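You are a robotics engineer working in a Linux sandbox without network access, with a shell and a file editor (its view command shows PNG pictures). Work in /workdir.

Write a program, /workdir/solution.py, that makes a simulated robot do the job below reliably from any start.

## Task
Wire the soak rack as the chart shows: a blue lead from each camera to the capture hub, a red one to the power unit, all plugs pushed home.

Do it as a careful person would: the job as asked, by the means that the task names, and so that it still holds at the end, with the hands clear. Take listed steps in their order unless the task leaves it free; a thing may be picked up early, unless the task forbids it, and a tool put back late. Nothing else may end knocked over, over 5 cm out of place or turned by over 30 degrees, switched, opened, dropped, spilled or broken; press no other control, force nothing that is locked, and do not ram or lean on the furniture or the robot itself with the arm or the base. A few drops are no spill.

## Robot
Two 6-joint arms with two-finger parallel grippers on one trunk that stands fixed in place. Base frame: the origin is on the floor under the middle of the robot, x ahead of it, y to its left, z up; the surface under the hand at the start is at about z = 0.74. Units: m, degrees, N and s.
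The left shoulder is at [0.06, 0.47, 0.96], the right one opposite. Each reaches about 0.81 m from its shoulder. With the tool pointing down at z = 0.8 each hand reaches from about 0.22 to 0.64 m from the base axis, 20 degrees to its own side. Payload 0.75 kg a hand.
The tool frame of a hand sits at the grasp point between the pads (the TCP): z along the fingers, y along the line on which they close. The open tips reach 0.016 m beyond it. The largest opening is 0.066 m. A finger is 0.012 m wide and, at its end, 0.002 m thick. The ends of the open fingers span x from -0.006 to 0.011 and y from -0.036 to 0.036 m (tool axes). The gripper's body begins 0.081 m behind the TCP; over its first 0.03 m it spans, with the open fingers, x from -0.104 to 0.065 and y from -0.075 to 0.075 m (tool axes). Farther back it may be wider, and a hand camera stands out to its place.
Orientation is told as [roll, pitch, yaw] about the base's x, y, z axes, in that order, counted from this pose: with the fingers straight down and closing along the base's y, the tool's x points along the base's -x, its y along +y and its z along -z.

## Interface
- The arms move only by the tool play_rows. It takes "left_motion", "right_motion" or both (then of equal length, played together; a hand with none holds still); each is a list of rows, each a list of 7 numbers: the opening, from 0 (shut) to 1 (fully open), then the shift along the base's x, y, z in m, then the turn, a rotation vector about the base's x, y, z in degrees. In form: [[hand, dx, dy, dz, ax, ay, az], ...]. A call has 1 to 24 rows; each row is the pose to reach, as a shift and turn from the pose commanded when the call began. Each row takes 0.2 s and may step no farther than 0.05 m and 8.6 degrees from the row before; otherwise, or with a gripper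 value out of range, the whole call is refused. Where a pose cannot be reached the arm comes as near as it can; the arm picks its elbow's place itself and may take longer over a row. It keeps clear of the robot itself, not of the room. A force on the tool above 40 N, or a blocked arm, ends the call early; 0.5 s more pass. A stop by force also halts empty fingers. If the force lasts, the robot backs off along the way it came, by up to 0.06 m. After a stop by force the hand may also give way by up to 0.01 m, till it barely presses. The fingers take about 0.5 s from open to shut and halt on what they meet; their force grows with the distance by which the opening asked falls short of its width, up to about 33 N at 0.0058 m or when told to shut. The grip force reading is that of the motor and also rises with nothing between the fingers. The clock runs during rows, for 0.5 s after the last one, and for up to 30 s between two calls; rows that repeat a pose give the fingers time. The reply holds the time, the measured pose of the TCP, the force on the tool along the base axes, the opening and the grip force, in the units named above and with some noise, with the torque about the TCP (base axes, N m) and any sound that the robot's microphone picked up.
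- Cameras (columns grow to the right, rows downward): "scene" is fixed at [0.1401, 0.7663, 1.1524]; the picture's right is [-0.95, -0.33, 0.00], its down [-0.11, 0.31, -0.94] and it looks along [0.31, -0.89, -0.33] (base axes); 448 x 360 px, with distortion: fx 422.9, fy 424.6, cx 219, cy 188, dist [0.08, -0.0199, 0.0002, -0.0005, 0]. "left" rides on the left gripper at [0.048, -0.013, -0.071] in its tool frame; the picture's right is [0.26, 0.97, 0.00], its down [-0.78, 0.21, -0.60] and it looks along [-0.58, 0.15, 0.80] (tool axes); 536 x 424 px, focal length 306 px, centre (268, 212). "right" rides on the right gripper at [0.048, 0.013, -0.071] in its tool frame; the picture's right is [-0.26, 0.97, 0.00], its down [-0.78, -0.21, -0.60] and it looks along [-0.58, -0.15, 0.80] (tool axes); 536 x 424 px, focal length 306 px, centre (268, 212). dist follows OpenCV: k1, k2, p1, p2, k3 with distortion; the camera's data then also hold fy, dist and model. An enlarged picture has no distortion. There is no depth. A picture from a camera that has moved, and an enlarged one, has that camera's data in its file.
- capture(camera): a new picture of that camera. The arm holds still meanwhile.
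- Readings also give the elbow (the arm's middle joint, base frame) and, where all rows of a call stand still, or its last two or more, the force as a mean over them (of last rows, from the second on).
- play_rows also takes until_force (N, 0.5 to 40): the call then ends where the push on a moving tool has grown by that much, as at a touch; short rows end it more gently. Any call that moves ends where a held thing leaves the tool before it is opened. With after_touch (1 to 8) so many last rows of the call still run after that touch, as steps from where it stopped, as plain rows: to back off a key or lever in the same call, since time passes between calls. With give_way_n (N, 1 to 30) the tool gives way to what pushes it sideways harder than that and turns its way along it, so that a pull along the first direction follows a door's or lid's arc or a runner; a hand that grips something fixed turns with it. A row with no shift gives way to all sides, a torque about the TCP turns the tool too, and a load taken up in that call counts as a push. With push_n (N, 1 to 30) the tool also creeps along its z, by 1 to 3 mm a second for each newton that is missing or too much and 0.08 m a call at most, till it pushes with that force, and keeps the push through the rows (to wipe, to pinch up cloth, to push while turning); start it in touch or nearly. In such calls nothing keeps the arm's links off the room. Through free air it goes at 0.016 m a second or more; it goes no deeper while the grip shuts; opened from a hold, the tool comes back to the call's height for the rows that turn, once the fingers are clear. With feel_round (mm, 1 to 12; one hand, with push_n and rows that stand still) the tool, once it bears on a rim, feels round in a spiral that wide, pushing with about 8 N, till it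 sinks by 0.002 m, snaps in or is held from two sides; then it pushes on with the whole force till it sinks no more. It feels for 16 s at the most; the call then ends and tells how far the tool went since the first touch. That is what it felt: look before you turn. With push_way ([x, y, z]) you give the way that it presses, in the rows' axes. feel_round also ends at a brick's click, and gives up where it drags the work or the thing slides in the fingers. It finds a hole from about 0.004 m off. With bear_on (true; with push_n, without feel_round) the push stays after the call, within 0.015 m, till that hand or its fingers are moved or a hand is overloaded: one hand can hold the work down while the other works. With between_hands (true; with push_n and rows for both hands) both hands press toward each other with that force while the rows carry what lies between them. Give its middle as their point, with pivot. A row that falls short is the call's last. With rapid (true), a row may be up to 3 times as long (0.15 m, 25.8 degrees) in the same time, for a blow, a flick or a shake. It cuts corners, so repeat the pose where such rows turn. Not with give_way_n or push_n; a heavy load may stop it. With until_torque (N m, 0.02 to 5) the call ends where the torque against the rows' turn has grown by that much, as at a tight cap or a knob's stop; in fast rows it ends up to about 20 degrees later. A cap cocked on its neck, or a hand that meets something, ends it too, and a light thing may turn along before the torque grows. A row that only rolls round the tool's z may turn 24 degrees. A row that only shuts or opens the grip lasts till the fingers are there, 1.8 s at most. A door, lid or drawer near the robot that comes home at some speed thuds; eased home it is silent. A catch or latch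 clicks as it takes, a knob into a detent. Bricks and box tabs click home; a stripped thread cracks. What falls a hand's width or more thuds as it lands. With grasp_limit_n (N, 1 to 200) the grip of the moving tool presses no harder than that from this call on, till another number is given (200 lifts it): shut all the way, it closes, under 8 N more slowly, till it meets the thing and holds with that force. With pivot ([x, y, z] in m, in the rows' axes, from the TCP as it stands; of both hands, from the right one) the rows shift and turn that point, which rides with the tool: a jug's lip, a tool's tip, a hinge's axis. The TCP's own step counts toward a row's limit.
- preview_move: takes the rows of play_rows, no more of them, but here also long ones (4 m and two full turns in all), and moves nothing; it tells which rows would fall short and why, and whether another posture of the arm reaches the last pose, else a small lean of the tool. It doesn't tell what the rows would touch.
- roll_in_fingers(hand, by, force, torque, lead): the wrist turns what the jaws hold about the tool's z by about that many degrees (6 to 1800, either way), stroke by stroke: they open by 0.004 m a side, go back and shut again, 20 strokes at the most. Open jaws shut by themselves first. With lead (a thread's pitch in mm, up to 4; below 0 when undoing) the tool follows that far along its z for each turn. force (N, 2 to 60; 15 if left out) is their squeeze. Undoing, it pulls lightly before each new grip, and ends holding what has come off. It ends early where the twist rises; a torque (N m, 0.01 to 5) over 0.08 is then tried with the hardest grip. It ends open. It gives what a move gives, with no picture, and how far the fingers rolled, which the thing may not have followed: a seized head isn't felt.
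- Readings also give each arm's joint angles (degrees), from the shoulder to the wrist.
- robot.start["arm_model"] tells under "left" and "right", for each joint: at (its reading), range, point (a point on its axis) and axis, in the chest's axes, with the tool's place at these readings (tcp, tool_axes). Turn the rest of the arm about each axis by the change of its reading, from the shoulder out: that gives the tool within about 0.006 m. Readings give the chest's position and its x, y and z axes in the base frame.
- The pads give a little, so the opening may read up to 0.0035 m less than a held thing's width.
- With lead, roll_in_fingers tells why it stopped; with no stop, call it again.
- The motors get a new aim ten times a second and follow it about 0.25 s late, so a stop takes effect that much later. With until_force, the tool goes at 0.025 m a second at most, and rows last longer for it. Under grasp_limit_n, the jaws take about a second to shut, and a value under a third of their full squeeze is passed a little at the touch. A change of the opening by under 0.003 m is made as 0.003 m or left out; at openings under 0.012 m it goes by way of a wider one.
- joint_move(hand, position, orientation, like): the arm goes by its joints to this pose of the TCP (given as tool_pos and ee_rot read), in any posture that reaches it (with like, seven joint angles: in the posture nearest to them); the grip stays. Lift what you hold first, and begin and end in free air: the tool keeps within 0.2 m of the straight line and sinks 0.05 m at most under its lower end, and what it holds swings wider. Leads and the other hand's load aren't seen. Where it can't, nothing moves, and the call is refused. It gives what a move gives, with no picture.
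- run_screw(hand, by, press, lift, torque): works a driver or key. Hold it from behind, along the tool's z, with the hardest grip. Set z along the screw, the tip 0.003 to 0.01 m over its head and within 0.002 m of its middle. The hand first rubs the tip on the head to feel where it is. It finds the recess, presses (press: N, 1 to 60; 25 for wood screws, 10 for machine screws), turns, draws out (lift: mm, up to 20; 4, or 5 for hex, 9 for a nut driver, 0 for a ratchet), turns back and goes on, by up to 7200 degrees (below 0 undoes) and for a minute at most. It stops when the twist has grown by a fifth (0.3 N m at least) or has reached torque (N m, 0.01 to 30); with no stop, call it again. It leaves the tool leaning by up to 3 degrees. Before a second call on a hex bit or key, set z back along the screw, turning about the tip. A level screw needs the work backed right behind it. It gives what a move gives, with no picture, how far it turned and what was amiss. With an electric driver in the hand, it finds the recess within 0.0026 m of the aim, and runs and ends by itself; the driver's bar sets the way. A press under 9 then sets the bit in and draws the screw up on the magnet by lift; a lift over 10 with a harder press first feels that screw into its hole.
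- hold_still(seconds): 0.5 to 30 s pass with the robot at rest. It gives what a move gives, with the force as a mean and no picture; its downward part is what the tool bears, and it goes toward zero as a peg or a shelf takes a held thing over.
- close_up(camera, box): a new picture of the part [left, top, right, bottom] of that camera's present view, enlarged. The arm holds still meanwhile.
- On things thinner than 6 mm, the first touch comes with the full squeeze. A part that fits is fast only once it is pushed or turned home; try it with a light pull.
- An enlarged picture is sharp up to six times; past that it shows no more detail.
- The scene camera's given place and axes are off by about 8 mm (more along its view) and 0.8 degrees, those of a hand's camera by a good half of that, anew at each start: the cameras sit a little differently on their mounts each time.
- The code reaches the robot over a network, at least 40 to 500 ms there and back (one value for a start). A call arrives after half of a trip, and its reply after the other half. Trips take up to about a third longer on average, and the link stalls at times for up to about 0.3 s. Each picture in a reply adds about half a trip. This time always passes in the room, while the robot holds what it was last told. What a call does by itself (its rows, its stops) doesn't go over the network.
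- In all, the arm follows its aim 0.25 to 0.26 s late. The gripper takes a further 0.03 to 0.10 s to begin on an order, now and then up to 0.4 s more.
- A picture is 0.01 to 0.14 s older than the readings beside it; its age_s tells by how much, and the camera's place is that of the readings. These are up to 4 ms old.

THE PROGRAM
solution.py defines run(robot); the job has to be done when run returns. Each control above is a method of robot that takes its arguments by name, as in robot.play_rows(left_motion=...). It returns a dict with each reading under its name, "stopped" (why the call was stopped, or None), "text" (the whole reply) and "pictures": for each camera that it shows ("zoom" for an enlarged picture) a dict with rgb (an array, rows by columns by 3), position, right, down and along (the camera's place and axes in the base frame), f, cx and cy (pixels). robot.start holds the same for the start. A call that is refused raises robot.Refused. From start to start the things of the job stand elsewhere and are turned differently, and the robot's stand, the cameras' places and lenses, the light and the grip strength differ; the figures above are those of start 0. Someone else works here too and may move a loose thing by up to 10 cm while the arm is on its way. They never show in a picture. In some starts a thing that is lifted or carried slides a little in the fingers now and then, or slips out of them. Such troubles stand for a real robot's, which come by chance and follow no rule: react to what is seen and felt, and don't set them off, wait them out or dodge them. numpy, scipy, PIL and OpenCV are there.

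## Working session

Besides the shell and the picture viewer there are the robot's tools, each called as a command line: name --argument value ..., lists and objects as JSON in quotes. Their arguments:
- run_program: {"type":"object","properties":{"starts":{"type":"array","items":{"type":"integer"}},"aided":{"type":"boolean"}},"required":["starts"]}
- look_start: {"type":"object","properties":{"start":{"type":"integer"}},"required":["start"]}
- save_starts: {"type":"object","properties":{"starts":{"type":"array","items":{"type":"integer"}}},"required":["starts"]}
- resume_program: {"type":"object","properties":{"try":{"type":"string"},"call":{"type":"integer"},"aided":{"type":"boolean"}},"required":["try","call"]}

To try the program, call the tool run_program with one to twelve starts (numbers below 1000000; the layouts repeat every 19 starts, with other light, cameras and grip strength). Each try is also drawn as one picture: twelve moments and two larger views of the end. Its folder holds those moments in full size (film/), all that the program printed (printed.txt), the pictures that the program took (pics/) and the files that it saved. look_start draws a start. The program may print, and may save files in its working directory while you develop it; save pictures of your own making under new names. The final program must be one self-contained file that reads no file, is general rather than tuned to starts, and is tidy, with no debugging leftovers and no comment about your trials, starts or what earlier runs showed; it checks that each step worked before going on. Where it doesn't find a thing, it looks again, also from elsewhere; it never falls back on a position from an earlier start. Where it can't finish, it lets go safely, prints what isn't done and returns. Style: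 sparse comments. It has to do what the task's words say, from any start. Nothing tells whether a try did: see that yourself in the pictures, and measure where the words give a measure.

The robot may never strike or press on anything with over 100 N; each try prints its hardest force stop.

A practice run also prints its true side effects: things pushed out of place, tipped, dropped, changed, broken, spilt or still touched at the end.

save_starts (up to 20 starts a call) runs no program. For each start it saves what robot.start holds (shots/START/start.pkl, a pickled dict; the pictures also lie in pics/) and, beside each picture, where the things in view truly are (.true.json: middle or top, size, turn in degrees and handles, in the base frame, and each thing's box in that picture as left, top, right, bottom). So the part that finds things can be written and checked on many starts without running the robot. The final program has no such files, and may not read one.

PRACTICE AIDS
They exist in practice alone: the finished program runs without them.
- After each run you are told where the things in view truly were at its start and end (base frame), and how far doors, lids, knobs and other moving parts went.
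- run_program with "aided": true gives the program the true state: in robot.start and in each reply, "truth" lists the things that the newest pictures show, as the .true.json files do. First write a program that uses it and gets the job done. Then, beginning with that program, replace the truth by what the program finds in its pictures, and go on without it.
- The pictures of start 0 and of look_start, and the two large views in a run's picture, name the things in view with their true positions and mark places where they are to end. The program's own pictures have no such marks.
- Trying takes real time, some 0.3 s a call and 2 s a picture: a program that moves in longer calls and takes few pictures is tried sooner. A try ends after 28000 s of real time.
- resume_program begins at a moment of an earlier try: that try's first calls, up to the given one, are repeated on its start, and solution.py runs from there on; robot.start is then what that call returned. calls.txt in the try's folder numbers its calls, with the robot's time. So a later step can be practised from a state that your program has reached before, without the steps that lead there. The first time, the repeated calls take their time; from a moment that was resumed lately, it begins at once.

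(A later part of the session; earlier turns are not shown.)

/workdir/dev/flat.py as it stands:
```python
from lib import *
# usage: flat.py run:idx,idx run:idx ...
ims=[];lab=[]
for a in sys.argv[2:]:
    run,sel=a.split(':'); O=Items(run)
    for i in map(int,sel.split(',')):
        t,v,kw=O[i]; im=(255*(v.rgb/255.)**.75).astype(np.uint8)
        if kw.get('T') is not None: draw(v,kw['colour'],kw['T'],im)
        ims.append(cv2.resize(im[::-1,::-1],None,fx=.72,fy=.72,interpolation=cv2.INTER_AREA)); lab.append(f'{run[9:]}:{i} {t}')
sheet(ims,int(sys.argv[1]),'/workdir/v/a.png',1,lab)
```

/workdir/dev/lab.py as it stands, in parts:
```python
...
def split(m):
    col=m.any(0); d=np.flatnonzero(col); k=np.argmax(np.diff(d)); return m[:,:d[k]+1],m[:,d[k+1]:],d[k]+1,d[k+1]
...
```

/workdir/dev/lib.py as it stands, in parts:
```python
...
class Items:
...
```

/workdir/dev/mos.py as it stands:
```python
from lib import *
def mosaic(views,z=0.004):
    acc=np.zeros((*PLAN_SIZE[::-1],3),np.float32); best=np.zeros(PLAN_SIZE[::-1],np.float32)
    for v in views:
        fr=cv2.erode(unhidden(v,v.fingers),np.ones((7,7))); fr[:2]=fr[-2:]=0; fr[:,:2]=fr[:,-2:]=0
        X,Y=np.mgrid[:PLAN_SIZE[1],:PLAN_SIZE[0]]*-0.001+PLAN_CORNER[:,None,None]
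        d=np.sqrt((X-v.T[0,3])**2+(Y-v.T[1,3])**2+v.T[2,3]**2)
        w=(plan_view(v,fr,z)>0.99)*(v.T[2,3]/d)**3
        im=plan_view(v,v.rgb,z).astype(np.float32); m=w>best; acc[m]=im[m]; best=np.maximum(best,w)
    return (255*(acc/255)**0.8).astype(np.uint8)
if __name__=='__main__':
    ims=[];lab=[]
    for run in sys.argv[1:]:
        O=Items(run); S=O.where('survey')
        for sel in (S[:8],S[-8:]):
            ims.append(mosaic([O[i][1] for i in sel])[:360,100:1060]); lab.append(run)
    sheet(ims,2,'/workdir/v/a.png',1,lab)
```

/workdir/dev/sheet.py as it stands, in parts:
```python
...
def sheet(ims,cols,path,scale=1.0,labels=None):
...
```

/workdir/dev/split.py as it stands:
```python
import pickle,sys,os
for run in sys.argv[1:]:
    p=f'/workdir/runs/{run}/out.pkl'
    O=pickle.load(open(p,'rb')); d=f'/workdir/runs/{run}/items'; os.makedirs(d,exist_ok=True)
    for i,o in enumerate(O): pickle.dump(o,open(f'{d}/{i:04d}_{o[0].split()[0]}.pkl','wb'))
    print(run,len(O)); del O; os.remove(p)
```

run_program --starts '[241,249,251,255,257,258,260,268,270,274,276,277]'

```text
start 241: the program ran to its end; ended at 2266 s after 1434 calls; force stops 0; side effects: none; picture: runs/047_start241/film.png
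truly, at the start (base frame, m): data lead middle [0.336, 0.365, 0.742]; data plug middle [0.449, 0.388, 0.745], turned -87.0 degrees; data plug middle [0.451, 0.34, 0.745], turned -93.0 degrees; data lead middle [0.363, 0.289, 0.742]; data plug middle [0.474, 0.26, 0.745], turned -115.0 degrees; data plug middle [0.456, 0.216, 0.745], turned -117.0 degrees; data lead middle [0.273, 0.048, 0.742]; data plug middle [0.382, 0.089, 0.745], turned -82.0 degrees; data plug middle [0.389, 0.041, 0.745], turned -82.0 degrees; data lead middle [0.349, 0.026, 0.743]; data plug middle [0.461, 0.044, 0.745], turned -92.0 degrees; data plug middle [0.46, -0.004, 0.745], turned -92.0 degrees; power lead middle [0.364, -0.051, 0.742]; power plug middle [0.48, -0.042, 0.746], turned -98.0 degrees; power plug middle [0.474, -0.09, 0.746], turned -98.0 degrees; power lead middle [0.355, -0.125, 0.742]
truly, at the end (base frame, m): data lead middle [0.407, 0.162, 0.757]; data plug middle [0.519, 0.213, 0.772], turned -90.0 degrees; data plug middle [0.519, 0.112, 0.772], turned -90.0 degrees; data lead middle [0.424, 0.162, 0.755]; data plug middle [0.519, 0.281, 0.772], turned -90.0 degrees; data plug middle [0.519, 0.042, 0.772], turned -90.0 degrees; data lead middle [0.45, 0.101, 0.758]; data plug middle [0.519, 0.247, 0.772], turned -90.0 degrees; data plug middle [0.519, -0.028, 0.773], turned -90.0 degrees; data lead middle [0.435, 0.045, 0.755]; data plug middle [0.519, 0.179, 0.772], turned -89.0 degrees; data plug middle [0.519, -0.098, 0.772], turned -90.0 degrees; power lead middle [0.433, -0.064, 0.752]; power plug middle [0.519, 0.078, 0.771], turned -92.0 degrees; power plug middle [0.519, -0.199, 0.771], turned -91.0 degrees; power lead middle [0.434, -0.131, 0.755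]
Trouble with the blue plug for camera C: the fingers came down on something
Trouble with the blue plug for camera C: the fingers closed to 0 mm
All the plugs are home.

start 249: the program ran to its end; ended at 1711 s after 1118 calls; force stops 2, the hardest at 40 N; side effects: none; picture: runs/047_start249/film.png
truly, at the start (base frame, m): data lead middle [0.354, 0.384, 0.742]; data plug middle [0.456, 0.44, 0.745], turned -73.0 degrees; data plug middle [0.47, 0.394, 0.745], turned -73.0 degrees; data lead middle [0.277, 0.203, 0.742]; data plug middle [0.389, 0.235, 0.745], turned -85.0 degrees; data plug middle [0.392, 0.19, 0.746], turned -87.0 degrees; data lead middle [0.364, 0.226, 0.743]; data plug middle [0.474, 0.252, 0.745], turned -83.0 degrees; data plug middle [0.48, 0.204, 0.745], turned -83.0 degrees; data lead middle [0.35, 0.159, 0.743]; data plug middle [0.467, 0.154, 0.745], turned -105.0 degrees; data plug middle [0.455, 0.107, 0.745], turned -105.0 degrees; power lead middle [0.349, 0.067, 0.742]; power plug middle [0.465, 0.056, 0.746], turned -108.0 degrees; power plug middle [0.451, 0.01, 0.746], turned -108.0 degrees; power lead middle [0.363, -0.023, 0.742]
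truly, at the end (base frame, m): data lead middle [0.408, 0.259, 0.756]; data plug middle [0.519, 0.313, 0.772], turned -90.0 degrees; data plug middle [0.519, 0.212, 0.772], turned -90.0 degrees; data lead middle [0.434, 0.21, 0.756]; data plug middle [0.519, 0.347, 0.772], turned -90.0 degrees; data plug middle [0.519, 0.072, 0.772], turned -90.0 degrees; data lead middle [0.424, 0.264, 0.756]; data plug middle [0.519, 0.381, 0.772], turned -90.0 degrees; data plug middle [0.519, 0.142, 0.772], turned -90.0 degrees; data lead middle [0.436, 0.142, 0.756]; data plug middle [0.519, 0.279, 0.772], turned -90.0 degrees; data plug middle [0.519, 0.002, 0.772], turned -90.0 degrees; power lead middle [0.435, 0.039, 0.753]; power plug middle [0.519, 0.178, 0.772], turned -90.0 degrees; power plug middle [0.519, -0.099, 0.772], turned -91.0 degrees; power lead middle [0.434, -0.03, 0.754]
All the plugs are home.

start 251: the program ran to its end; ended at 3052 s after 1608 calls; force stops 3, the hardest at 40 N; side effects: none; picture: runs/047_start251/film.png
truly, at the start (base frame, m): data lead middle [0.365, 0.395, 0.744]; data plug middle [0.477, 0.441, 0.745], turned -81.0 degrees; data plug middle [0.477, 0.392, 0.745], turned -77.0 degrees; data lead middle [0.354, 0.372, 0.743]; data plug middle [0.467, 0.347, 0.745], turned -112.0 degrees; data plug middle [0.448, 0.304, 0.745], turned -114.0 degrees; data lead middle [0.308, 0.222, 0.743]; data plug middle [0.424, 0.242, 0.745], turned -91.0 degrees; data plug middle [0.42, 0.196, 0.745], turned -93.0 degrees; data lead middle [0.329, 0.162, 0.743]; data plug middle [0.444, 0.152, 0.745], turned -105.0 degrees; data plug middle [0.432, 0.106, 0.745], turned -108.0 degrees; power lead middle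 [0.371, 0.03, 0.742]; power plug middle [0.482, 0.065, 0.746], turned -85.0 degrees; power plug middle [0.487, 0.017, 0.746], turned -85.0 degrees; power lead middle [0.302, -0.019, 0.745]
truly, at the end (base frame, m): data lead middle [0.437, 0.228, 0.782]; data plug middle [0.519, 0.212, 0.772], turned -90.0 degrees; data plug middle [0.519, 0.313, 0.772], turned 90.0 degrees; data lead middle [0.43, 0.248, 0.761]; data plug middle [0.519, 0.381, 0.771], turned -90.0 degrees; data plug middle [0.519, 0.142, 0.772], turned -90.0 degrees; data lead middle [0.442, 0.209, 0.757]; data plug middle [0.519, 0.347, 0.772], turned -90.0 degrees; data plug middle [0.519, 0.072, 0.772], turned -90.0 degrees; data lead middle [0.435, 0.14, 0.755]; data plug middle [0.519, 0.279, 0.772], turned -90.0 degrees; data plug middle [0.519, 0.002, 0.772], turned -90.0 degrees; power lead middle [0.434, 0.042, 0.755]; power plug middle [0.519, 0.178, 0.772], turned -90.0 degrees; power plug middle [0.519, -0.099, 0.772], turned -90.0 degrees; power lead middle [0.446, -0.034, 0.759]
Trouble with the blue plug for camera C: it is no longer where it was
Trouble with the blue plug for camera C: the fingers came down on something
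Trouble with the blue plug for camera C: the fingers came down on something
Trouble with the blue plug for camera A: the fingers closed to 0 mm
Trouble with the blue plug for hub port 3: it is no longer where it was
Trouble with the blue plug for hub port 3: the left arm stopped in row 1 (left hand): the force on the tool passed its limit at 40 N (the readings are from after the stop); the commanded pose is now the measured one
While letting go: a pose is out of the left arm's reach
While letting go: a pose is out of the left arm's reach
While letting go: a pose is out of the left arm's reach
All the plugs are home.

start 255: the program ran to its end; ended at 2671 s after 1509 calls; force stops 1, the hardest at 40 N; side effects: none; picture: runs/047_start255/film.png
truly, at the start (base frame, m): data lead middle [0.338, 0.394, 0.742]; data plug middle [0.453, 0.372, 0.745], turned -113.0 degrees; data plug middle [0.434, 0.328, 0.745], turned -113.0 degrees; data lead middle [0.36, 0.221, 0.742]; data plug middle [0.469, 0.261, 0.745], turned -82.0 degrees; data plug middle [0.476, 0.213, 0.745], turned -82.0 degrees; data lead middle [0.355, 0.148, 0.742]; data plug middle [0.47, 0.167, 0.745], turned -93.0 degrees; data plug middle [0.468, 0.119, 0.745], turned -93.0 degrees; data lead middle [0.321, 0.075, 0.742]; data plug middle [0.437, 0.08, 0.745], turned -99.0 degrees; data plug middle [0.429, 0.033, 0.745], turned -99.0 degrees; power lead middle [0.353, -0.101, 0.742]; power plug middle [0.451, -0.038, 0.746], turned -73.0 degrees; power plug middle [0.468, -0.082, 0.746], turned -70.0 degrees; power lead middle [0.342, -0.121, 0.745]
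truly, at the end (base frame, m): data lead middle [0.408, 0.16, 0.756]; data plug middle [0.519, 0.213, 0.772], turned -90.0 degrees; data plug middle [0.519, 0.112, 0.772], turned -90.0 degrees; data lead middle [0.424, 0.163, 0.755]; data plug middle [0.519, 0.281, 0.772], turned -90.0 degrees; data plug middle [0.519, 0.042, 0.772], turned -90.0 degrees; data lead middle [0.436, 0.114, 0.756]; data plug middle [0.519, 0.247, 0.772], turned -90.0 degrees; data plug middle [0.519, -0.028, 0.772], turned -90.0 degrees; data lead middle [0.436, 0.04, 0.754]; data plug middle [0.519, 0.179, 0.772], turned -90.0 degrees; data plug middle [0.519, -0.098, 0.772], turned -88.0 degrees; power lead middle [0.435, -0.062, 0.752]; power plug middle [0.519, 0.078, 0.772], turned -89.0 degrees; power plug middle [0.519, -0.199, 0.772], turned -90.0 degrees; power lead middle [0.434, -0.128, 0.755]
Trouble with the red plug for power unit port 4: the right arm stopped in row 7 (right hand): the held thing left the tool; the commanded pose is now the measured one
Trouble with the red plug for camera D: the fingers closed to 2 mm
All the plugs are home.

start 257: the program ran to its end; ended at 1777 s after 1186 calls; force stops 1, the hardest at 40 N; side effects: none; picture: runs/047_start257/film.png
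truly, at the start (base frame, m): data lead middle [0.301, 0.379, 0.742]; data plug middle [0.416, 0.399, 0.745], turned -92.0 degrees; data plug middle [0.414, 0.351, 0.745], turned -92.0 degrees; data lead middle [0.273, 0.205, 0.742]; data plug middle [0.363, 0.279, 0.745], turned -63.0 degrees; data plug middle [0.385, 0.236, 0.745], turned -63.0 degrees; data lead middle [0.37, 0.202, 0.745]; data plug middle [0.485, 0.199, 0.745], turned -105.0 degrees; data plug middle [0.473, 0.152, 0.745], turned -105.0 degrees; data lead middle [0.371, 0.079, 0.742]; data plug middle [0.479, 0.097, 0.745], turned -81.0 degrees; data plug middle [0.487, 0.05, 0.745], turned -81.0 degrees; power lead middle [0.309, 0.034, 0.742]; power plug middle [0.42, 0.044, 0.746], turned -96.0 degrees; power plug middle [0.423, -0.002, 0.746], turned -99.0 degrees; power lead middle [0.325, -0.026, 0.744]
truly, at the end (base frame, m): data lead middle [0.408, 0.209, 0.757]; data plug middle [0.519, 0.263, 0.772], turned -90.0 degrees; data plug middle [0.519, 0.162, 0.772], turned -90.0 degrees; data lead middle [0.424, 0.212, 0.756]; data plug middle [0.519, 0.331, 0.772], turned -90.0 degrees; data plug middle [0.519, 0.092, 0.772], turned -90.0 degrees; data lead middle [0.432, 0.16, 0.757]; data plug middle [0.519, 0.297, 0.772], turned -90.0 degrees; data plug middle [0.519, 0.022, 0.772], turned -90.0 degrees; data lead middle [0.435, 0.097, 0.754]; data plug middle [0.519, 0.229, 0.772], turned -90.0 degrees; power lead middle [0.434, -0.01, 0.754]; power plug middle [0.519, 0.128, 0.772], turned -89.0 degrees; power plug middle [0.519, -0.149, 0.772], turned -90.0 degrees; power lead middle [0.433, -0.082, 0.756]; power plug middle [0.519, 0.058, 0.772], turned -89.0 degrees
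All the plugs are home.

start 258: the program ran to its end; ended at 2085 s after 1270 calls; force stops 3, the hardest at 40 N; side effects: none; picture: runs/047_start258/film.png
truly, at the start (base frame, m): data lead middle [0.39, 0.381, 0.742]; data plug middle [0.506, 0.371, 0.745], turned -107.0 degrees; data plug middle [0.492, 0.325, 0.745], turned -107.0 degrees; data lead middle [0.288, 0.169, 0.743]; data plug middle [0.385, 0.237, 0.745], turned -68.0 degrees; data plug middle [0.4, 0.191, 0.745], turned -70.0 degrees; data lead middle [0.33, 0.117, 0.743]; data plug middle [0.442, 0.147, 0.745], turned -87.0 degrees; data plug middle [0.445, 0.099, 0.745], turned -88.0 degrees; data lead middle [0.37, 0.042, 0.743]; data plug middle [0.486, 0.061, 0.745], turned -94.0 degrees; data plug middle [0.481, 0.013, 0.745], turned -95.0 degrees; power lead middle [0.369, -0.014, 0.743]; power plug middle [0.482, -0.028, 0.746], turned -102.0 degrees; power plug middle [0.472, -0.073, 0.746], turned -109.0 degrees; power lead middle [0.361, -0.178, 0.742]
truly, at the end (base frame, m): data lead middle [0.408, 0.16, 0.756]; data plug middle [0.519, 0.213, 0.772], turned -90.0 degrees; data plug middle [0.519, 0.112, 0.772], turned -90.0 degrees; data lead middle [0.424, 0.157, 0.759]; data plug middle [0.519, 0.281, 0.772], turned -90.0 degrees; data plug middle [0.519, 0.042, 0.772], turned -90.0 degrees; data lead middle [0.433, 0.108, 0.754]; data plug middle [0.519, 0.247, 0.771], turned -90.0 degrees; data plug middle [0.519, -0.028, 0.772], turned -90.0 degrees; data lead middle [0.439, 0.034, 0.753]; data plug middle [0.519, 0.179, 0.772], turned -90.0 degrees; data plug middle [0.519, -0.098, 0.772], turned -90.0 degrees; power lead middle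 [0.447, -0.045, 0.757]; power plug middle [0.519, 0.078, 0.772], turned -90.0 degrees; power plug middle [0.519, -0.199, 0.772], turned -84.0 degrees; power lead middle [0.434, -0.128, 0.755]
Trouble with the red plug for camera C: it sits badly in the fingers
All the plugs are home.

start 260: the program ran to its end; ended at 4715 s after 2336 calls; force stops 2, the hardest at 40 N; side effects: none; picture: runs/047_start260/film.png
truly, at the start (base frame, m): data lead middle [0.336, 0.365, 0.742]; data plug middle [0.449, 0.388, 0.745], turned -87.0 degrees; data plug middle [0.451, 0.34, 0.745], turned -93.0 degrees; data lead middle [0.363, 0.289, 0.742]; data plug middle [0.474, 0.26, 0.745], turned -115.0 degrees; data plug middle [0.456, 0.216, 0.745], turned -117.0 degrees; data lead middle [0.273, 0.048, 0.742]; data plug middle [0.382, 0.089, 0.745], turned -82.0 degrees; data plug middle [0.389, 0.041, 0.745], turned -82.0 degrees; data lead middle [0.349, 0.026, 0.743]; data plug middle [0.461, 0.044, 0.745], turned -92.0 degrees; data plug middle [0.46, -0.004, 0.745], turned -92.0 degrees; power lead middle [0.364, -0.051, 0.742]; power plug middle [0.48, -0.042, 0.746], turned -98.0 degrees; power plug middle [0.474, -0.09, 0.746], turned -98.0 degrees; power lead middle [0.355, -0.125, 0.742]
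truly, at the end (base frame, m): data lead middle [0.408, 0.161, 0.755]; data plug middle [0.519, 0.213, 0.772], turned -91.0 degrees; data plug middle [0.519, 0.112, 0.772], turned -91.0 degrees; data lead middle [0.421, 0.156, 0.761]; data plug middle [0.519, 0.247, 0.772], turned -90.0 degrees; data plug middle [0.519, 0.042, 0.772], turned -90.0 degrees; data lead middle [0.436, 0.119, 0.754]; data plug middle [0.519, 0.281, 0.771], turned -90.0 degrees; data plug middle [0.392, -0.012, 0.749], turned -23.0 degrees; data lead middle [0.434, 0.041, 0.754]; data plug middle [0.519, 0.179, 0.772], turned -90.0 degrees; data plug middle [0.519, -0.098, 0.772], turned -90.0 degrees; power lead middle [0.434, -0.063, 0.754]; power plug middle [0.519, 0.078, 0.772], turned -90.0 degrees; power plug middle [0.519, -0.199, 0.772], turned -90.0 degrees; power lead middle [0.433, -0.131, 0.756]
e left arm's reach
Trouble with the blue plug for camera C: a pose is out of the left arm's reach
Trouble with the blue plug for camera B: it did not go into its socket
Trouble with the blue plug for hub port 2: the fingers closed to 0 mm
Trouble with the blue plug for hub port 2: the fingers came down on something
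Trouble with the blue plug for hub port 2: the fingers came down on something
Trouble with the blue plug for hub port 2: the fingers closed to 0 mm
Trouble with the red plug for camera B: the fingers came down on something
Trouble with the red plug for camera B: the fingers came down on something
Trouble with the red plug for camera B: the fingers came down on something
Trouble with the red plug for camera B: the fingers came down on something
Trouble with the blue plug for hub port 1: it is no longer where it was
Trouble with the blue plug for hub port 1: it is not right home
Trouble with the blue plug for camera B: the fingers closed to 0 mm
Trouble with the way to a view: the left arm fell short
While letting go: a pose is out of the left arm's reach
While letting go: a pose is out of the left arm's reach
While letting go: a pose is out of the left arm's reach
Trouble with the blue plug for camera B: the fingers came down on something
Trouble with the blue plug for camera B: the fingers closed to 11 mm
Trouble with the blue plug for camera B: the fingers closed to 0 mm
Trouble with the blue plug for camera B: it sits badly in the fingers
Trouble with the blue plug for camera A: it is not right home
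Trouble with the blue plug for camera A: it is not right home
Trouble with the blue plug for camera C: the fingers came down on something
Trouble with the blue plug for camera C: the fingers came down on something
Trouble with the blue plug for camera C: the fingers closed to 0 mm
Trouble with the blue plug for camera C: it was not found
Trouble with the blue plug for camera C: it was not found
Trouble with the blue plug for camera C: the fingers came down on something
Trouble with the blue plug for camera C: it stands on its edge
Trouble with the blue plug for camera C: the fingers came down on something
Trouble with the blue plug for camera C: a pose is out of the left arm's reach
Trouble with the blue plug for camera C: a pose is out of the left arm's reach
Trouble with the blue plug for camera C: a pose is out of the left arm's reach
Trouble with the blue plug for camera C: a pose is out of the left arm's reach
Not done: blue plug for camera C

start 268: the program ran to its end; ended at 1752 s after 1102 calls; force stops 1, the hardest at 40 N; side effects: none; picture: runs/047_start268/film.png
truly, at the start (base frame, m): data lead middle [0.354, 0.384, 0.742]; data plug middle [0.456, 0.44, 0.745], turned -73.0 degrees; data plug middle [0.47, 0.394, 0.745], turned -73.0 degrees; data lead middle [0.277, 0.203, 0.742]; data plug middle [0.389, 0.235, 0.745], turned -85.0 degrees; data plug middle [0.392, 0.19, 0.746], turned -87.0 degrees; data lead middle [0.364, 0.226, 0.743]; data plug middle [0.474, 0.252, 0.745], turned -83.0 degrees; data plug middle [0.48, 0.204, 0.745], turned -83.0 degrees; data lead middle [0.351, 0.159, 0.743]; data plug middle [0.467, 0.154, 0.745], turned -105.0 degrees; data plug middle [0.455, 0.107, 0.745], turned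 -105.0 degrees; power lead middle [0.349, 0.067, 0.742]; power plug middle [0.465, 0.056, 0.746], turned -108.0 degrees; power plug middle [0.451, 0.01, 0.746], turned -108.0 degrees; power lead middle [0.363, -0.023, 0.742]
truly, at the end (base frame, m): data lead middle [0.408, 0.259, 0.756]; data plug middle [0.519, 0.313, 0.772], turned -90.0 degrees; data plug middle [0.519, 0.212, 0.772], turned -90.0 degrees; data lead middle [0.443, 0.215, 0.759]; data plug middle [0.519, 0.347, 0.772], turned -90.0 degrees; data plug middle [0.519, 0.072, 0.773], turned -90.0 degrees; data lead middle [0.424, 0.264, 0.756]; data plug middle [0.519, 0.381, 0.772], turned -90.0 degrees; data plug middle [0.519, 0.142, 0.772], turned -90.0 degrees; data lead middle [0.435, 0.143, 0.756]; data plug middle [0.519, 0.279, 0.772], turned -90.0 degrees; data plug middle [0.519, 0.002, 0.772], turned -90.0 degrees; power lead middle [0.435, 0.039, 0.753]; power plug middle [0.519, 0.178, 0.772], turned -90.0 degrees; power plug middle [0.519, -0.099, 0.772], turned -90.0 degrees; power lead middle [0.434, -0.031, 0.754]
Trouble with the blue plug for camera C: it could not be made out in the fingers
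All the plugs are home.

start 270: the program ran to its end; ended at 2568 s after 1598 calls; force stops 2, the hardest at 45 N; side effects: none; picture: runs/047_start270/film.png
truly, at the start (base frame, m): data lead middle [0.365, 0.395, 0.744]; data plug middle [0.477, 0.441, 0.745], turned -81.0 degrees; data plug middle [0.477, 0.392, 0.745], turned -77.0 degrees; data lead middle [0.354, 0.372, 0.743]; data plug middle [0.467, 0.347, 0.745], turned -112.0 degrees; data plug middle [0.448, 0.304, 0.745], turned -114.0 degrees; data lead middle [0.308, 0.222, 0.743]; data plug middle [0.424, 0.242, 0.745], turned -91.0 degrees; data plug middle [0.42, 0.196, 0.745], turned -93.0 degrees; data lead middle [0.329, 0.162, 0.743]; data plug middle [0.444, 0.152, 0.745], turned -105.0 degrees; data plug middle [0.432, 0.106, 0.745], turned -108.0 degrees; power lead middle [0.371, 0.03, 0.742]; power plug middle [0.482, 0.065, 0.746], turned -85.0 degrees; power plug middle [0.487, 0.017, 0.746], turned -85.0 degrees; power lead middle [0.302, -0.019, 0.745]
truly, at the end (base frame, m): data lead middle [0.452, 0.233, 0.757]; data plug middle [0.519, 0.313, 0.772], turned 90.0 degrees; data plug middle [0.519, 0.212, 0.772], turned 90.0 degrees; data lead middle [0.424, 0.256, 0.756]; data plug middle [0.519, 0.381, 0.772], turned -90.0 degrees; data plug middle [0.519, 0.142, 0.772], turned -90.0 degrees; data lead middle [0.433, 0.21, 0.755]; data plug middle [0.519, 0.347, 0.771], turned -90.0 degrees; data plug middle [0.519, 0.072, 0.772], turned -90.0 degrees; data lead middle [0.436, 0.143, 0.756]; data plug middle [0.519, 0.279, 0.772], turned -90.0 degrees; data plug middle [0.519, 0.002, 0.772], turned -90.0 degrees; power lead middle [0.434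, 0.039, 0.753]; power plug middle [0.519, 0.178, 0.772], turned -90.0 degrees; power plug middle [0.519, -0.099, 0.772], turned -90.0 degrees; power lead middle [0.458, -0.032, 0.758]
Trouble with the blue plug for camera A: it is no longer where it was
Trouble with the blue plug for camera A: it is no longer where it was
Trouble with the blue plug for camera A: the left arm stopped in row 4 (left hand): the force on the tool passed its limit at 45 N (the readings are from after the stop); the commanded pose is now the measured one
Trouble with the blue plug for camera A: it is no longer where it was
All the plugs are home.

start 274: the program ran to its end; ended at 1918 s after 1175 calls; force stops 0; side effects: none; picture: runs/047_start274/film.png
truly, at the start (base frame, m): data lead middle [0.338, 0.394, 0.742]; data plug middle [0.453, 0.372, 0.745], turned -113.0 degrees; data plug middle [0.434, 0.328, 0.745], turned -113.0 degrees; data lead middle [0.36, 0.221, 0.742]; data plug middle [0.469, 0.261, 0.745], turned -82.0 degrees; data plug middle [0.476, 0.213, 0.745], turned -82.0 degrees; data lead middle [0.355, 0.148, 0.742]; data plug middle [0.47, 0.167, 0.745], turned -93.0 degrees; data plug middle [0.468, 0.119, 0.745], turned -93.0 degrees; data lead middle [0.321, 0.075, 0.742]; data plug middle [0.437, 0.08, 0.745], turned -99.0 degrees; data plug middle [0.429, 0.033, 0.745], turned -99.0 degrees; power lead middle [0.353, -0.101, 0.742]; power plug middle [0.451, -0.038, 0.746], turned -73.0 degrees; power plug middle [0.468, -0.082, 0.746], turned -70.0 degrees; power lead middle [0.342, -0.121, 0.745]
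truly, at the end (base frame, m): data lead middle [0.408, 0.159, 0.756]; data plug middle [0.519, 0.213, 0.772], turned -90.0 degrees; data plug middle [0.519, 0.112, 0.772], turned -90.0 degrees; data lead middle [0.424, 0.163, 0.755]; data plug middle [0.519, 0.281, 0.772], turned -90.0 degrees; data plug middle [0.519, 0.042, 0.772], turned -90.0 degrees; data lead middle [0.436, 0.114, 0.756]; data plug middle [0.519, 0.247, 0.772], turned -90.0 degrees; data plug middle [0.519, -0.028, 0.772], turned -90.0 degrees; data lead middle [0.435, 0.041, 0.754]; data plug middle [0.519, 0.179, 0.772], turned -90.0 degrees; data plug middle [0.519, -0.098, 0.772], turned -90.0 degrees; power lead middle [0.435, -0.06, 0.752]; power plug middle [0.519, 0.078, 0.772], turned -89.0 degrees; power plug middle [0.519, -0.199, 0.772], turned -90.0 degrees; power lead middle [0.434, -0.128, 0.755]
All the plugs are home.

start 276: the program ran to its end; ended at 1888 s after 1143 calls; force stops 4, the hardest at 40 N; side effects: none; picture: runs/047_start276/film.png
truly, at the start (base frame, m): data lead middle [0.301, 0.379, 0.742]; data plug middle [0.416, 0.399, 0.745], turned -92.0 degrees; data plug middle [0.414, 0.351, 0.745], turned -92.0 degrees; data lead middle [0.273, 0.205, 0.742]; data plug middle [0.363, 0.279, 0.745], turned -63.0 degrees; data plug middle [0.385, 0.236, 0.745], turned -63.0 degrees; data lead middle [0.37, 0.202, 0.745]; data plug middle [0.485, 0.199, 0.745], turned -105.0 degrees; data plug middle [0.473, 0.152, 0.745], turned -105.0 degrees; data lead middle [0.371, 0.079, 0.742]; data plug middle [0.479, 0.097, 0.745], turned -81.0 degrees; data plug middle [0.487, 0.05, 0.745], turned -81.0 degrees; power lead middle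 [0.309, 0.034, 0.742]; power plug middle [0.42, 0.044, 0.746], turned -96.0 degrees; power plug middle [0.423, -0.002, 0.746], turned -99.0 degrees; power lead middle [0.325, -0.026, 0.744]
truly, at the end (base frame, m): data lead middle [0.408, 0.209, 0.756]; data plug middle [0.519, 0.263, 0.772], turned -90.0 degrees; data plug middle [0.519, 0.162, 0.772], turned -90.0 degrees; data lead middle [0.424, 0.212, 0.756]; data plug middle [0.519, 0.331, 0.772], turned -90.0 degrees; data plug middle [0.519, 0.092, 0.772], turned -90.0 degrees; data lead middle [0.432, 0.158, 0.757]; data plug middle [0.519, 0.297, 0.772], turned -90.0 degrees; data plug middle [0.519, 0.022, 0.772], turned -90.0 degrees; data lead middle [0.436, 0.099, 0.755]; data plug middle [0.519, 0.229, 0.772], turned -90.0 degrees; data plug middle [0.519, -0.048, 0.772], turned -90.0 degrees; power lead middle [0.435, -0.009, 0.754]; power plug middle [0.519, 0.128, 0.772], turned -90.0 degrees; power plug middle [0.519, -0.149, 0.772], turned -91.0 degrees; power lead middle [0.434, -0.083, 0.756]
All the plugs are home.

start 277: the program ran to its end; ended at 2186 s after 1240 calls; force stops 1, the hardest at 40 N; side effects: none; picture: runs/047_start277/film.png
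truly, at the start (base frame, m): data lead middle [0.39, 0.381, 0.742]; data plug middle [0.506, 0.371, 0.745], turned -107.0 degrees; data plug middle [0.492, 0.325, 0.745], turned -107.0 degrees; data lead middle [0.288, 0.169, 0.743]; data plug middle [0.385, 0.237, 0.745], turned -68.0 degrees; data plug middle [0.4, 0.191, 0.745], turned -70.0 degrees; data lead middle [0.33, 0.117, 0.743]; data plug middle [0.442, 0.147, 0.745], turned -87.0 degrees; data plug middle [0.445, 0.099, 0.745], turned -88.0 degrees; data lead middle [0.37, 0.042, 0.743]; data plug middle [0.486, 0.061, 0.745], turned -94.0 degrees; data plug middle [0.481, 0.013, 0.745], turned -95.0 degrees; power lead middle [0.369, -0.014, 0.743]; power plug middle [0.482, -0.028, 0.746], turned -102.0 degrees; power plug middle [0.472, -0.073, 0.746], turned -109.0 degrees; power lead middle [0.361, -0.178, 0.742]
truly, at the end (base frame, m): data lead middle [0.408, 0.16, 0.756]; data plug middle [0.519, 0.213, 0.772], turned -90.0 degrees; data plug middle [0.519, 0.112, 0.772], turned -90.0 degrees; data lead middle [0.424, 0.163, 0.756]; data plug middle [0.519, 0.281, 0.772], turned -90.0 degrees; data plug middle [0.519, 0.042, 0.772], turned -90.0 degrees; data lead middle [0.434, 0.114, 0.754]; data plug middle [0.519, 0.247, 0.771], turned -90.0 degrees; data plug middle [0.519, -0.028, 0.772], turned -90.0 degrees; data lead middle [0.468, 0.056, 0.76]; data plug middle [0.519, 0.179, 0.772], turned -91.0 degrees; data plug middle [0.519, -0.098, 0.772], turned -91.0 degrees; power lead middle [0.484, -0.03, 0.765]; power plug middle [0.519, -0.199, 0.772], turned 89.0 degrees; power plug middle [0.519, 0.078, 0.772], turned -89.0 degrees; power lead middle [0.434, -0.129, 0.756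]
All the plugs are home.
```

```bash
cd /workdir/dev; python3 split.py $(cd ../runs; ls -d 047_*) >/dev/null; grep -E '^==|FAILED|moved|AMBIG|relay|hold|heard' ../runs/047_start260/log.txt | grep -v 'snap\|click' | cut -c1-190 | head -120
```

```text
== tidy blue plug [-64.2 220.    4.7   0.    0.8 -26.7] [-170.  237.    5.    0.   -0.    0.] t 131.4 pic 13
  hold left -20 0 0 False
== tidy blue plug [-45.3 264.5   4.3   1.4  -0.  -24.7] [-170.  283.    5.    0.   -0.    0.] t 171.0 pic 16
  hold left -10 0 0 False
== tidy red plug [ -63.7 -178.8    5.7    0.1    0.5  -18.4] [-170. -163.    6.    0.   -0.    0.] t 210.6 pic 20
  hold right -20 0 0 False
== tidy red plug [ -48.6 -133.3    5.2   -0.2    0.   -18.7] [-170. -117.    6.    0.   -0.    0.] t 247.4 pic 23
  hold right -20 0 0 False
== tidy red plug [-44.6 -81.5   5.7   0.    0.6  -7.7] [-170.  -73.    6.    0.   -0.    0.] t 282.2 pic 27
  hold right -20 0 0 False
== tidy red plug [-38.  -33.9   5.2  -0.1   0.2  -7.8] [-170.  -27.    6.    0.   -0.    0.] t 316.7 pic 30
  hold right -20 0 0 False
== tidy red plug [ -87.9 -226.6    5.4    0.4    0.9   -4.8] [-170. -217.    6.    0.   -0.    0.] t 355.4 pic 34
  hold right -20 0 0 False
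== tidy red plug [ -92.1 -274.7    5.     0.1    0.3   -5.8] [-170. -263.    6.    0.   -0.    0.] t 387.9 pic 37
  hold right -20 0 0 False
== tidy blue plug [-56.7  54.1   4.8   1.    0.3  -1.1] [-170.   63.    5.    0.   -0.    0.] t 423.4 pic 41
  hold left -20 0 0 False
== tidy blue plug [-58.    4.9   3.5  -6.4   0.9  -2.7] [-170.   17.    5.    0.   -0.    0.] t 461.4 pic 44
  hold left -20 0 0 False
== tidy blue plug [-136.6  100.9    4.7    0.4    0.4    8.5] [-170.  153.    5.    0.   -0.    0.] t 494.5 pic 48
  hold left -20 0 0 False
== tidy blue plug [-129.4   52.5    3.7   -7.    -0.1    7.8] [-170.  107.    5.    0.   -0.    0.] t 530.3 pic 51
  hold left -20 0 0 False
== blue plug for camera D [-168.3   19.8    4.8   -0.1   -0.1    6.5] t 607.6 pic 68
== blue plug for hub port 4 [-166.    68.9    4.3    3.1    0.1   15.8] t 663.8 pic 73
== red plug for power unit port 1 [-165.4  -80.     5.3   -0.1    0.6  -10.8] t 726.7 pic 78
== red plug for camera A [-168.9  -30.2    5.3   -0.2    0.2   -7. ] t 785.7 pic 83
  relay right -20 0 0 False [-171.   15.    6.    0.   -0.    0.]
== red plug for camera A [-171.   15.    6.    0.   -0.    0.] t 841.7 pic 86
== blue plug for hub port 2 [-169.7  166.     4.5   -0.     0.8   42.7] t 906.8 pic 91
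== blue plug for camera C [-165.5  111.7    4.3    2.5    0.6   43. ] t 963.2 pic 96
  moved blue plug for camera C [-165.5  111.7    4.3    2.5    0.6   43. ] [-92.1 247.2   4.9  -0.3   0.7 130. ] 0.89
  relay left 0 0 0 False [-171.  105.    5.    0.   -0.    0.]
== blue plug for camera C [-171.  105.    5.    0.   -0.    0.] t 1084.8 pic 114
  relay left -20 0 38 True [-142.3  -39.1    5.     0.    -0.    25. ]
== blue plug for camera C [-142.3  -39.1    5.     0.    -0.    25. ] t 1191.5 pic 118
  relay left 12 0 38 True [-171.   15.    5.    0.   -0.    0.]
  FAILED Failed("a pose is out of the left arm's reach") 
== blue plug for camera C [-179.   -14.6    9.2   68.9   -0.4  128.7] t 1223.8 pic 120
  relay left 12 0 38 True [-171.   15.    5.    0.   -0.    0.]
  FAILED Failed("a pose is out of the left arm's reach") 
== blue plug for camera C [-179.2  -14.7    9.8   69.2   -0.1  128.8] t 1249.7 pic 122
  relay left 12 0 38 True [-171.   15.    5.    0.   -0.    0.]
  FAILED Failed("a pose is out of the left arm's reach") 
== blue plug for camera C [-179.1  -14.7    8.9   68.9   -0.2  128.8] t 1275.4 pic 124
  relay left 12 0 38 True [-171.   15.    5.    0.   -0.    0.]
  FAILED Failed("a pose is out of the left arm's reach") 
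== red plug for power unit port 3 [-167.3 -171.     5.6    0.6   -0.2  -23.3] t 1301.4 pic 126
== red plug for camera B [-166.  -123.5    5.3    0.3    0.2  -20.1] t 1359.7 pic 131
== blue plug for hub port 1 [-166.8  280.7    4.8    0.     0.3  -15.1] t 1419.0 pic 136
== blue plug for camera B [-167.2  230.8    3.8   -5.5    0.6  -24.2] t 1477.2 pic 141
  FAILED Failed('it did not go into its socket') 
       ['heard: pop']
== blue plug for hub port 2 [ -1.  256.2  32.2   0.3   0.    8.7] t 1994.7 pic 180
  FAILED Failed('the fingers closed to 0 mm') 
== blue plug for hub port 2 [-10.6 218.5   5.    0.   -0.    4. ] t 2037.3 pic 183
  AMBIG blue pic 197
  moved blue plug for hub port 2 [-10.6 218.5   5.    0.   -0.    4. ] [-45.4 270.    4.9   0.1   0.4  32.5] 1.0
  moved blue plug for camera B [-171.   15.    5.    0.   -0.    0.] [-194.4   -8.     5.     0.     0.6    0.5] 0.99
  FAILED Failed('the fingers came down on something') 
== blue plug for hub port 2 [-45.9 269.2   5.4  -0.6   0.7  31.8] t 2123.6 pic 200
  relay left -20 0 0 True [-111.  270.    5.    0.   -0.    0.]
== blue plug for hub port 2 [-111.  270.    5.    0.   -0.    0.] t 2173.9 pic 204
  moved blue plug for hub port 2 [-111.  270.    5.    0.   -0.    0.] [-123.2  255.7    4.1   -0.3   -0.1   -0.6] 1.0
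  FAILED Failed('the fingers came down on something') 
== blue plug for hub port 2 [-123.9  255.7    4.9   -0.1    0.4   -0.6] t 2199.7 pic 207
  relay left -20 0 0 True [-111.  225.    5.    0.   -0.    0.]
  FAILED Failed('the fingers closed to 0 mm') 
== red plug for camera B [-0.2 17.6 32.5  0.2 -0.4  3.5] t 2238.2 pic 210
  FAILED Failed('the fingers came down on something') 
== red plug for camera B [-0.5 17.6 32.7  2.3 -3.6  3. ] t 2262.3 pic 213
  FAILED Failed('the fingers came down on something') 
== red plug for camera B [-0.6 17.5 32.9  3.6 -3.1  3.1] t 2284.9 pic 216
  FAILED Failed('the fingers came down on something') 
== red plug for camera B [-0.5 17.5 32.9  2.8 -3.3  3.1] t 2306.2 pic 219
  FAILED Failed('the fingers came down on something') 
== red plug for camera B [-0.5 17.5 32.9  4.1 -3.3  3. ] t 2328.4 pic 222
== blue plug for hub port 1 [  0.4 290.9  32.1  -1.2   0.4  -0.2] t 2367.6 pic 226
  moved blue plug for hub port 2 [-122.3  238.1    5.     0.    -0.    -1.7] [-120.   255.8    5.    -0.3    0.4    0.5] 1.0
  moved blue plug for hub port 1 [-21.  290.9   5.    0.   -0.    0. ] [  6.2 267.9   5.2  -0.7  -0.    7.6] 0.84
  moved blue plug for hub port 1 [  6.2 267.9   5.2  -0.7  -0.    7.6] [  2.7 251.6   5.4   2.    0.3   1.8] 0.52
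  FAILED Failed('it is no longer where it was') 
== blue plug for hub port 1 [  0.7 254.5  19.1 136.2   1.1   3.6] t 2493.0 pic 255
  FAILED Failed('it is not right home') 
== blue plug for hub port 1 [  0.  291.   32.3   0.   -0.    0. ] t 2539.8 pic 259
  moved blue plug for hub port 1 [-21. 291.   5.   0.  -0.   0.] [  5.6 268.5   5.2  -0.4   0.1  -4.2] 0.75
       ['heard: pop']
== blue plug for camera B [-195.1   -7.6    5.     0.3    0.     0. ] t 2744.5 pic 297
  FAILED Failed('the fingers closed to 0 mm') 
== blue plug for camera B [-184.9  -61.1    5.     0.    -0.    -1.7] t 2789.9 pic 300
  FAILED Failed('the left arm fell short') 
  AMBIG blue pic 314
  moved blue plug for camera C [-179.2  -14.6   10.    69.3   -0.5  128.8] [-173.7   -2.6    5.     0.    -0.  -179.3] 0.76
  moved blue plug for camera B [-184.9  -61.1    5.     0.    -0.    -1.7] [-196.5   -2.     4.8    2.2   -0.3    7.6] 1.0
  relay left -20 0 0 True [-186.   30.    5.    0.   -0.    0.]
  FAILED Failed('the fingers came down on something') 
== blue plug for camera B [-197.1   -2.2    5.     0.2    0.3    7.8] t 2892.2 pic 317
  FAILED Failed('the fingers closed to 11 mm') 
== blue plug for camera B [-186.8    6.1    5.     0.    -0.    11.1] t 2928.6 pic 320
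  moved blue plug for camera C [-173.7   -2.6    5.     0.    -0.  -179.3] [-156.9   -0.7    5.     0.    -0.   174.7] 0.66
  relay left 12 0 0 True [-171.   30.    5.    0.   -0.    0.]
  FAILED Failed('the fingers closed to 0 mm') 
== blue plug for camera B [-177.7   -2.2    5.     0.    -0.   -54.3] t 2973.2 pic 323
  FAILED Failed('it sits badly in the fingers') 
== red plug for power unit port 4 [-169.7 -263.1    5.5    0.5    0.3    4.9] t 3036.5 pic 327
== red plug for camera C [-167.8 -216.7    5.1   -0.4    0.4   14.3] t 3091.9 pic 332
== red plug for camera D [ -91.5 -328.4    5.2   -0.1    1.1  -14.8] t 3149.1 pic 337
== red plug for power unit port 2 [-108.1 -373.9    5.1   -0.5    0.2  -23.6] t 3206.8 pic 342
== blue plug for camera A [-66.9 350.    4.7   1.2   0.4  -2.3] t 3265.3 pic 347
  FAILED Failed('it is not right home') 
== blue plug for camera A [ -0.2 122.3  32.2  -2.5   0.2  -5. ] t 3330.6 pic 352
  FAILED Failed('it is not right home') 
== blue plug for camera A [ -0.3 122.2  32.2  -1.9   0.3  -5.5] t 3371.1 pic 356
       ['heard: pop']
== blue plug for hub port 3 [-69.7 398.5   4.3   1.9  -0.2   2.6] t 3475.0 pic 373
== blue plug for hub port 2 [-119.8  256.5    4.7    0.5    0.5    0.9] t 3591.2 pic 391
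== blue plug for camera C [-156.9   -0.7    5.     0.    -0.   174.7] t 3652.1 pic 396
  relay right 0 180 -38 True [-172.9   22.     5.     0.    -0.    30. ]
  FAILED Failed('the fingers came down on something') 
```

```bash
cd /workdir/dev; cat > ms.py <<'EOF'
"""ms.py cols RUN:a-b ...: mosaics of picture ranges"""
from mos import *
ims=[];lab=[]
for a in sys.argv[2:]:
    run,sel=a.split(':'); O=Items(run)
    for r in sel.split(','):
        i,j=(list(map(int,r.split('-')))*2)[:2] if '-' not in r else map(int,r.split('-'))
        vs=[O[k][1] for k in range(i,j+1) if O.tags[k] in ('survey','over','after')]
        ims.append(mosaic(vs)[110:500,120:700]); lab.append(f'{run[9:]}:{r}')
sheet(ims,int(sys.argv[1]),'/workdir/v/a.png',1900/580/int(sys.argv[1]) if int(sys.argv[1])>2 else 1.4,lab)
EOF
python3 ms.py 3 047_start260:0-11,55-66,96-110 047_start241:0-11,55-66,96-110
```

```text
(no output)
```

View /workdir/v/a.png

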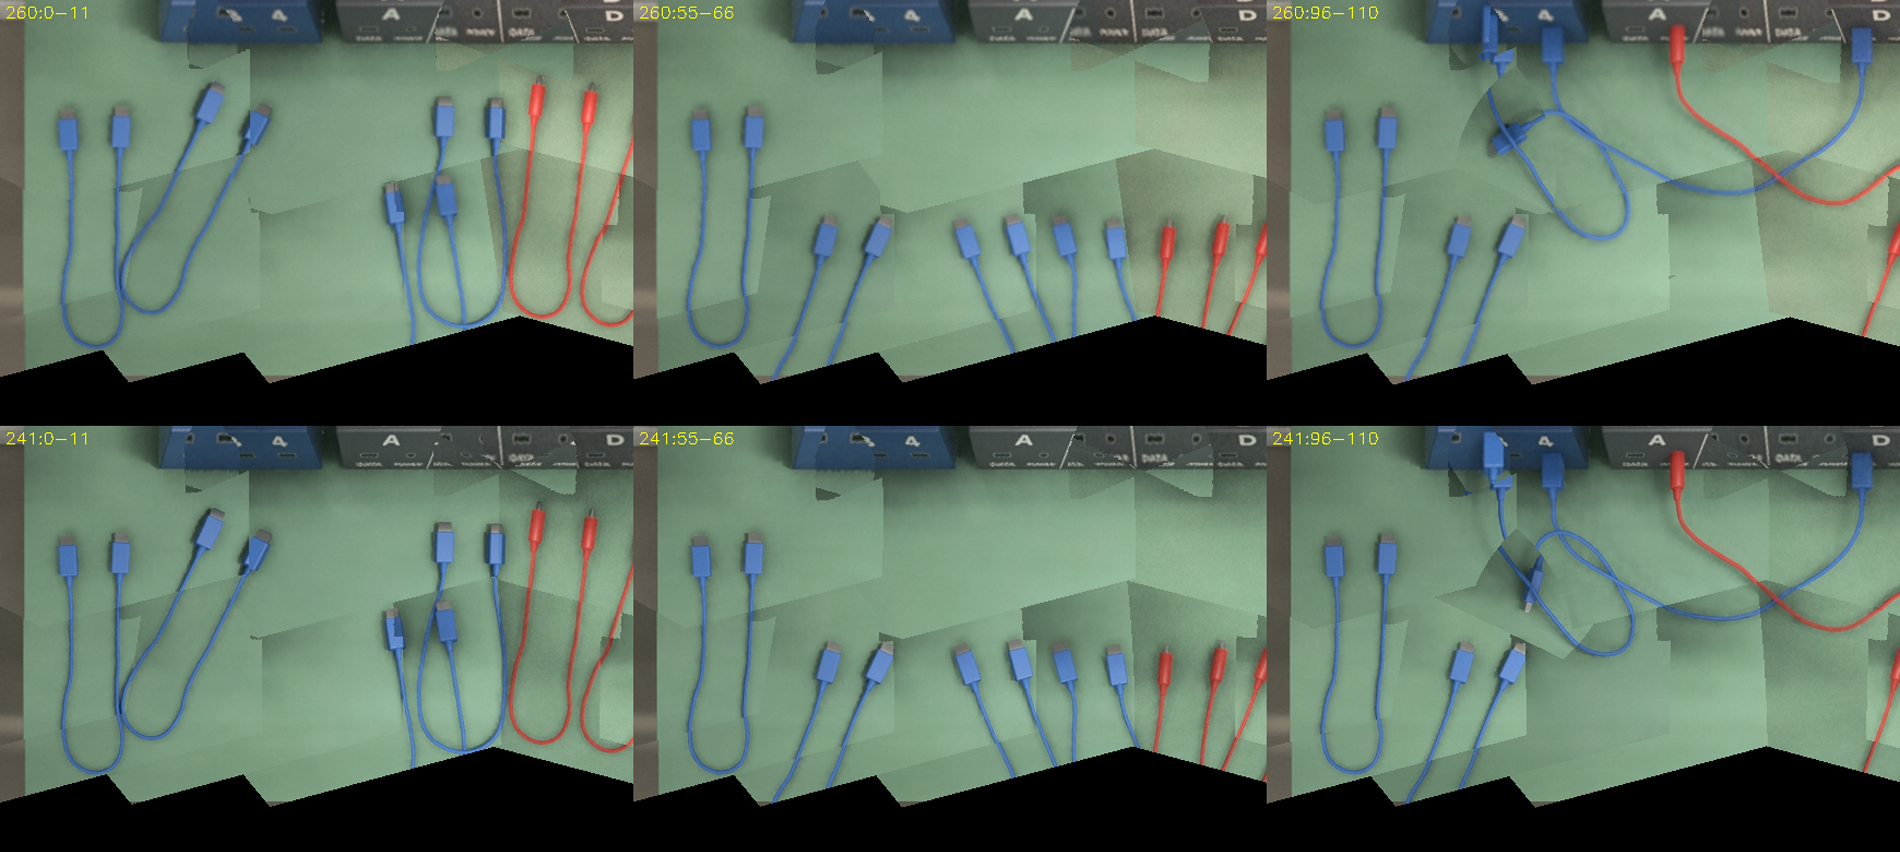

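```bash
cd /workdir/dev; python3 flat.py 5 047_start260:41,44,47,48,51,54,68,73,78,83,86,91,93,94,96
```

```text
(no output)
```

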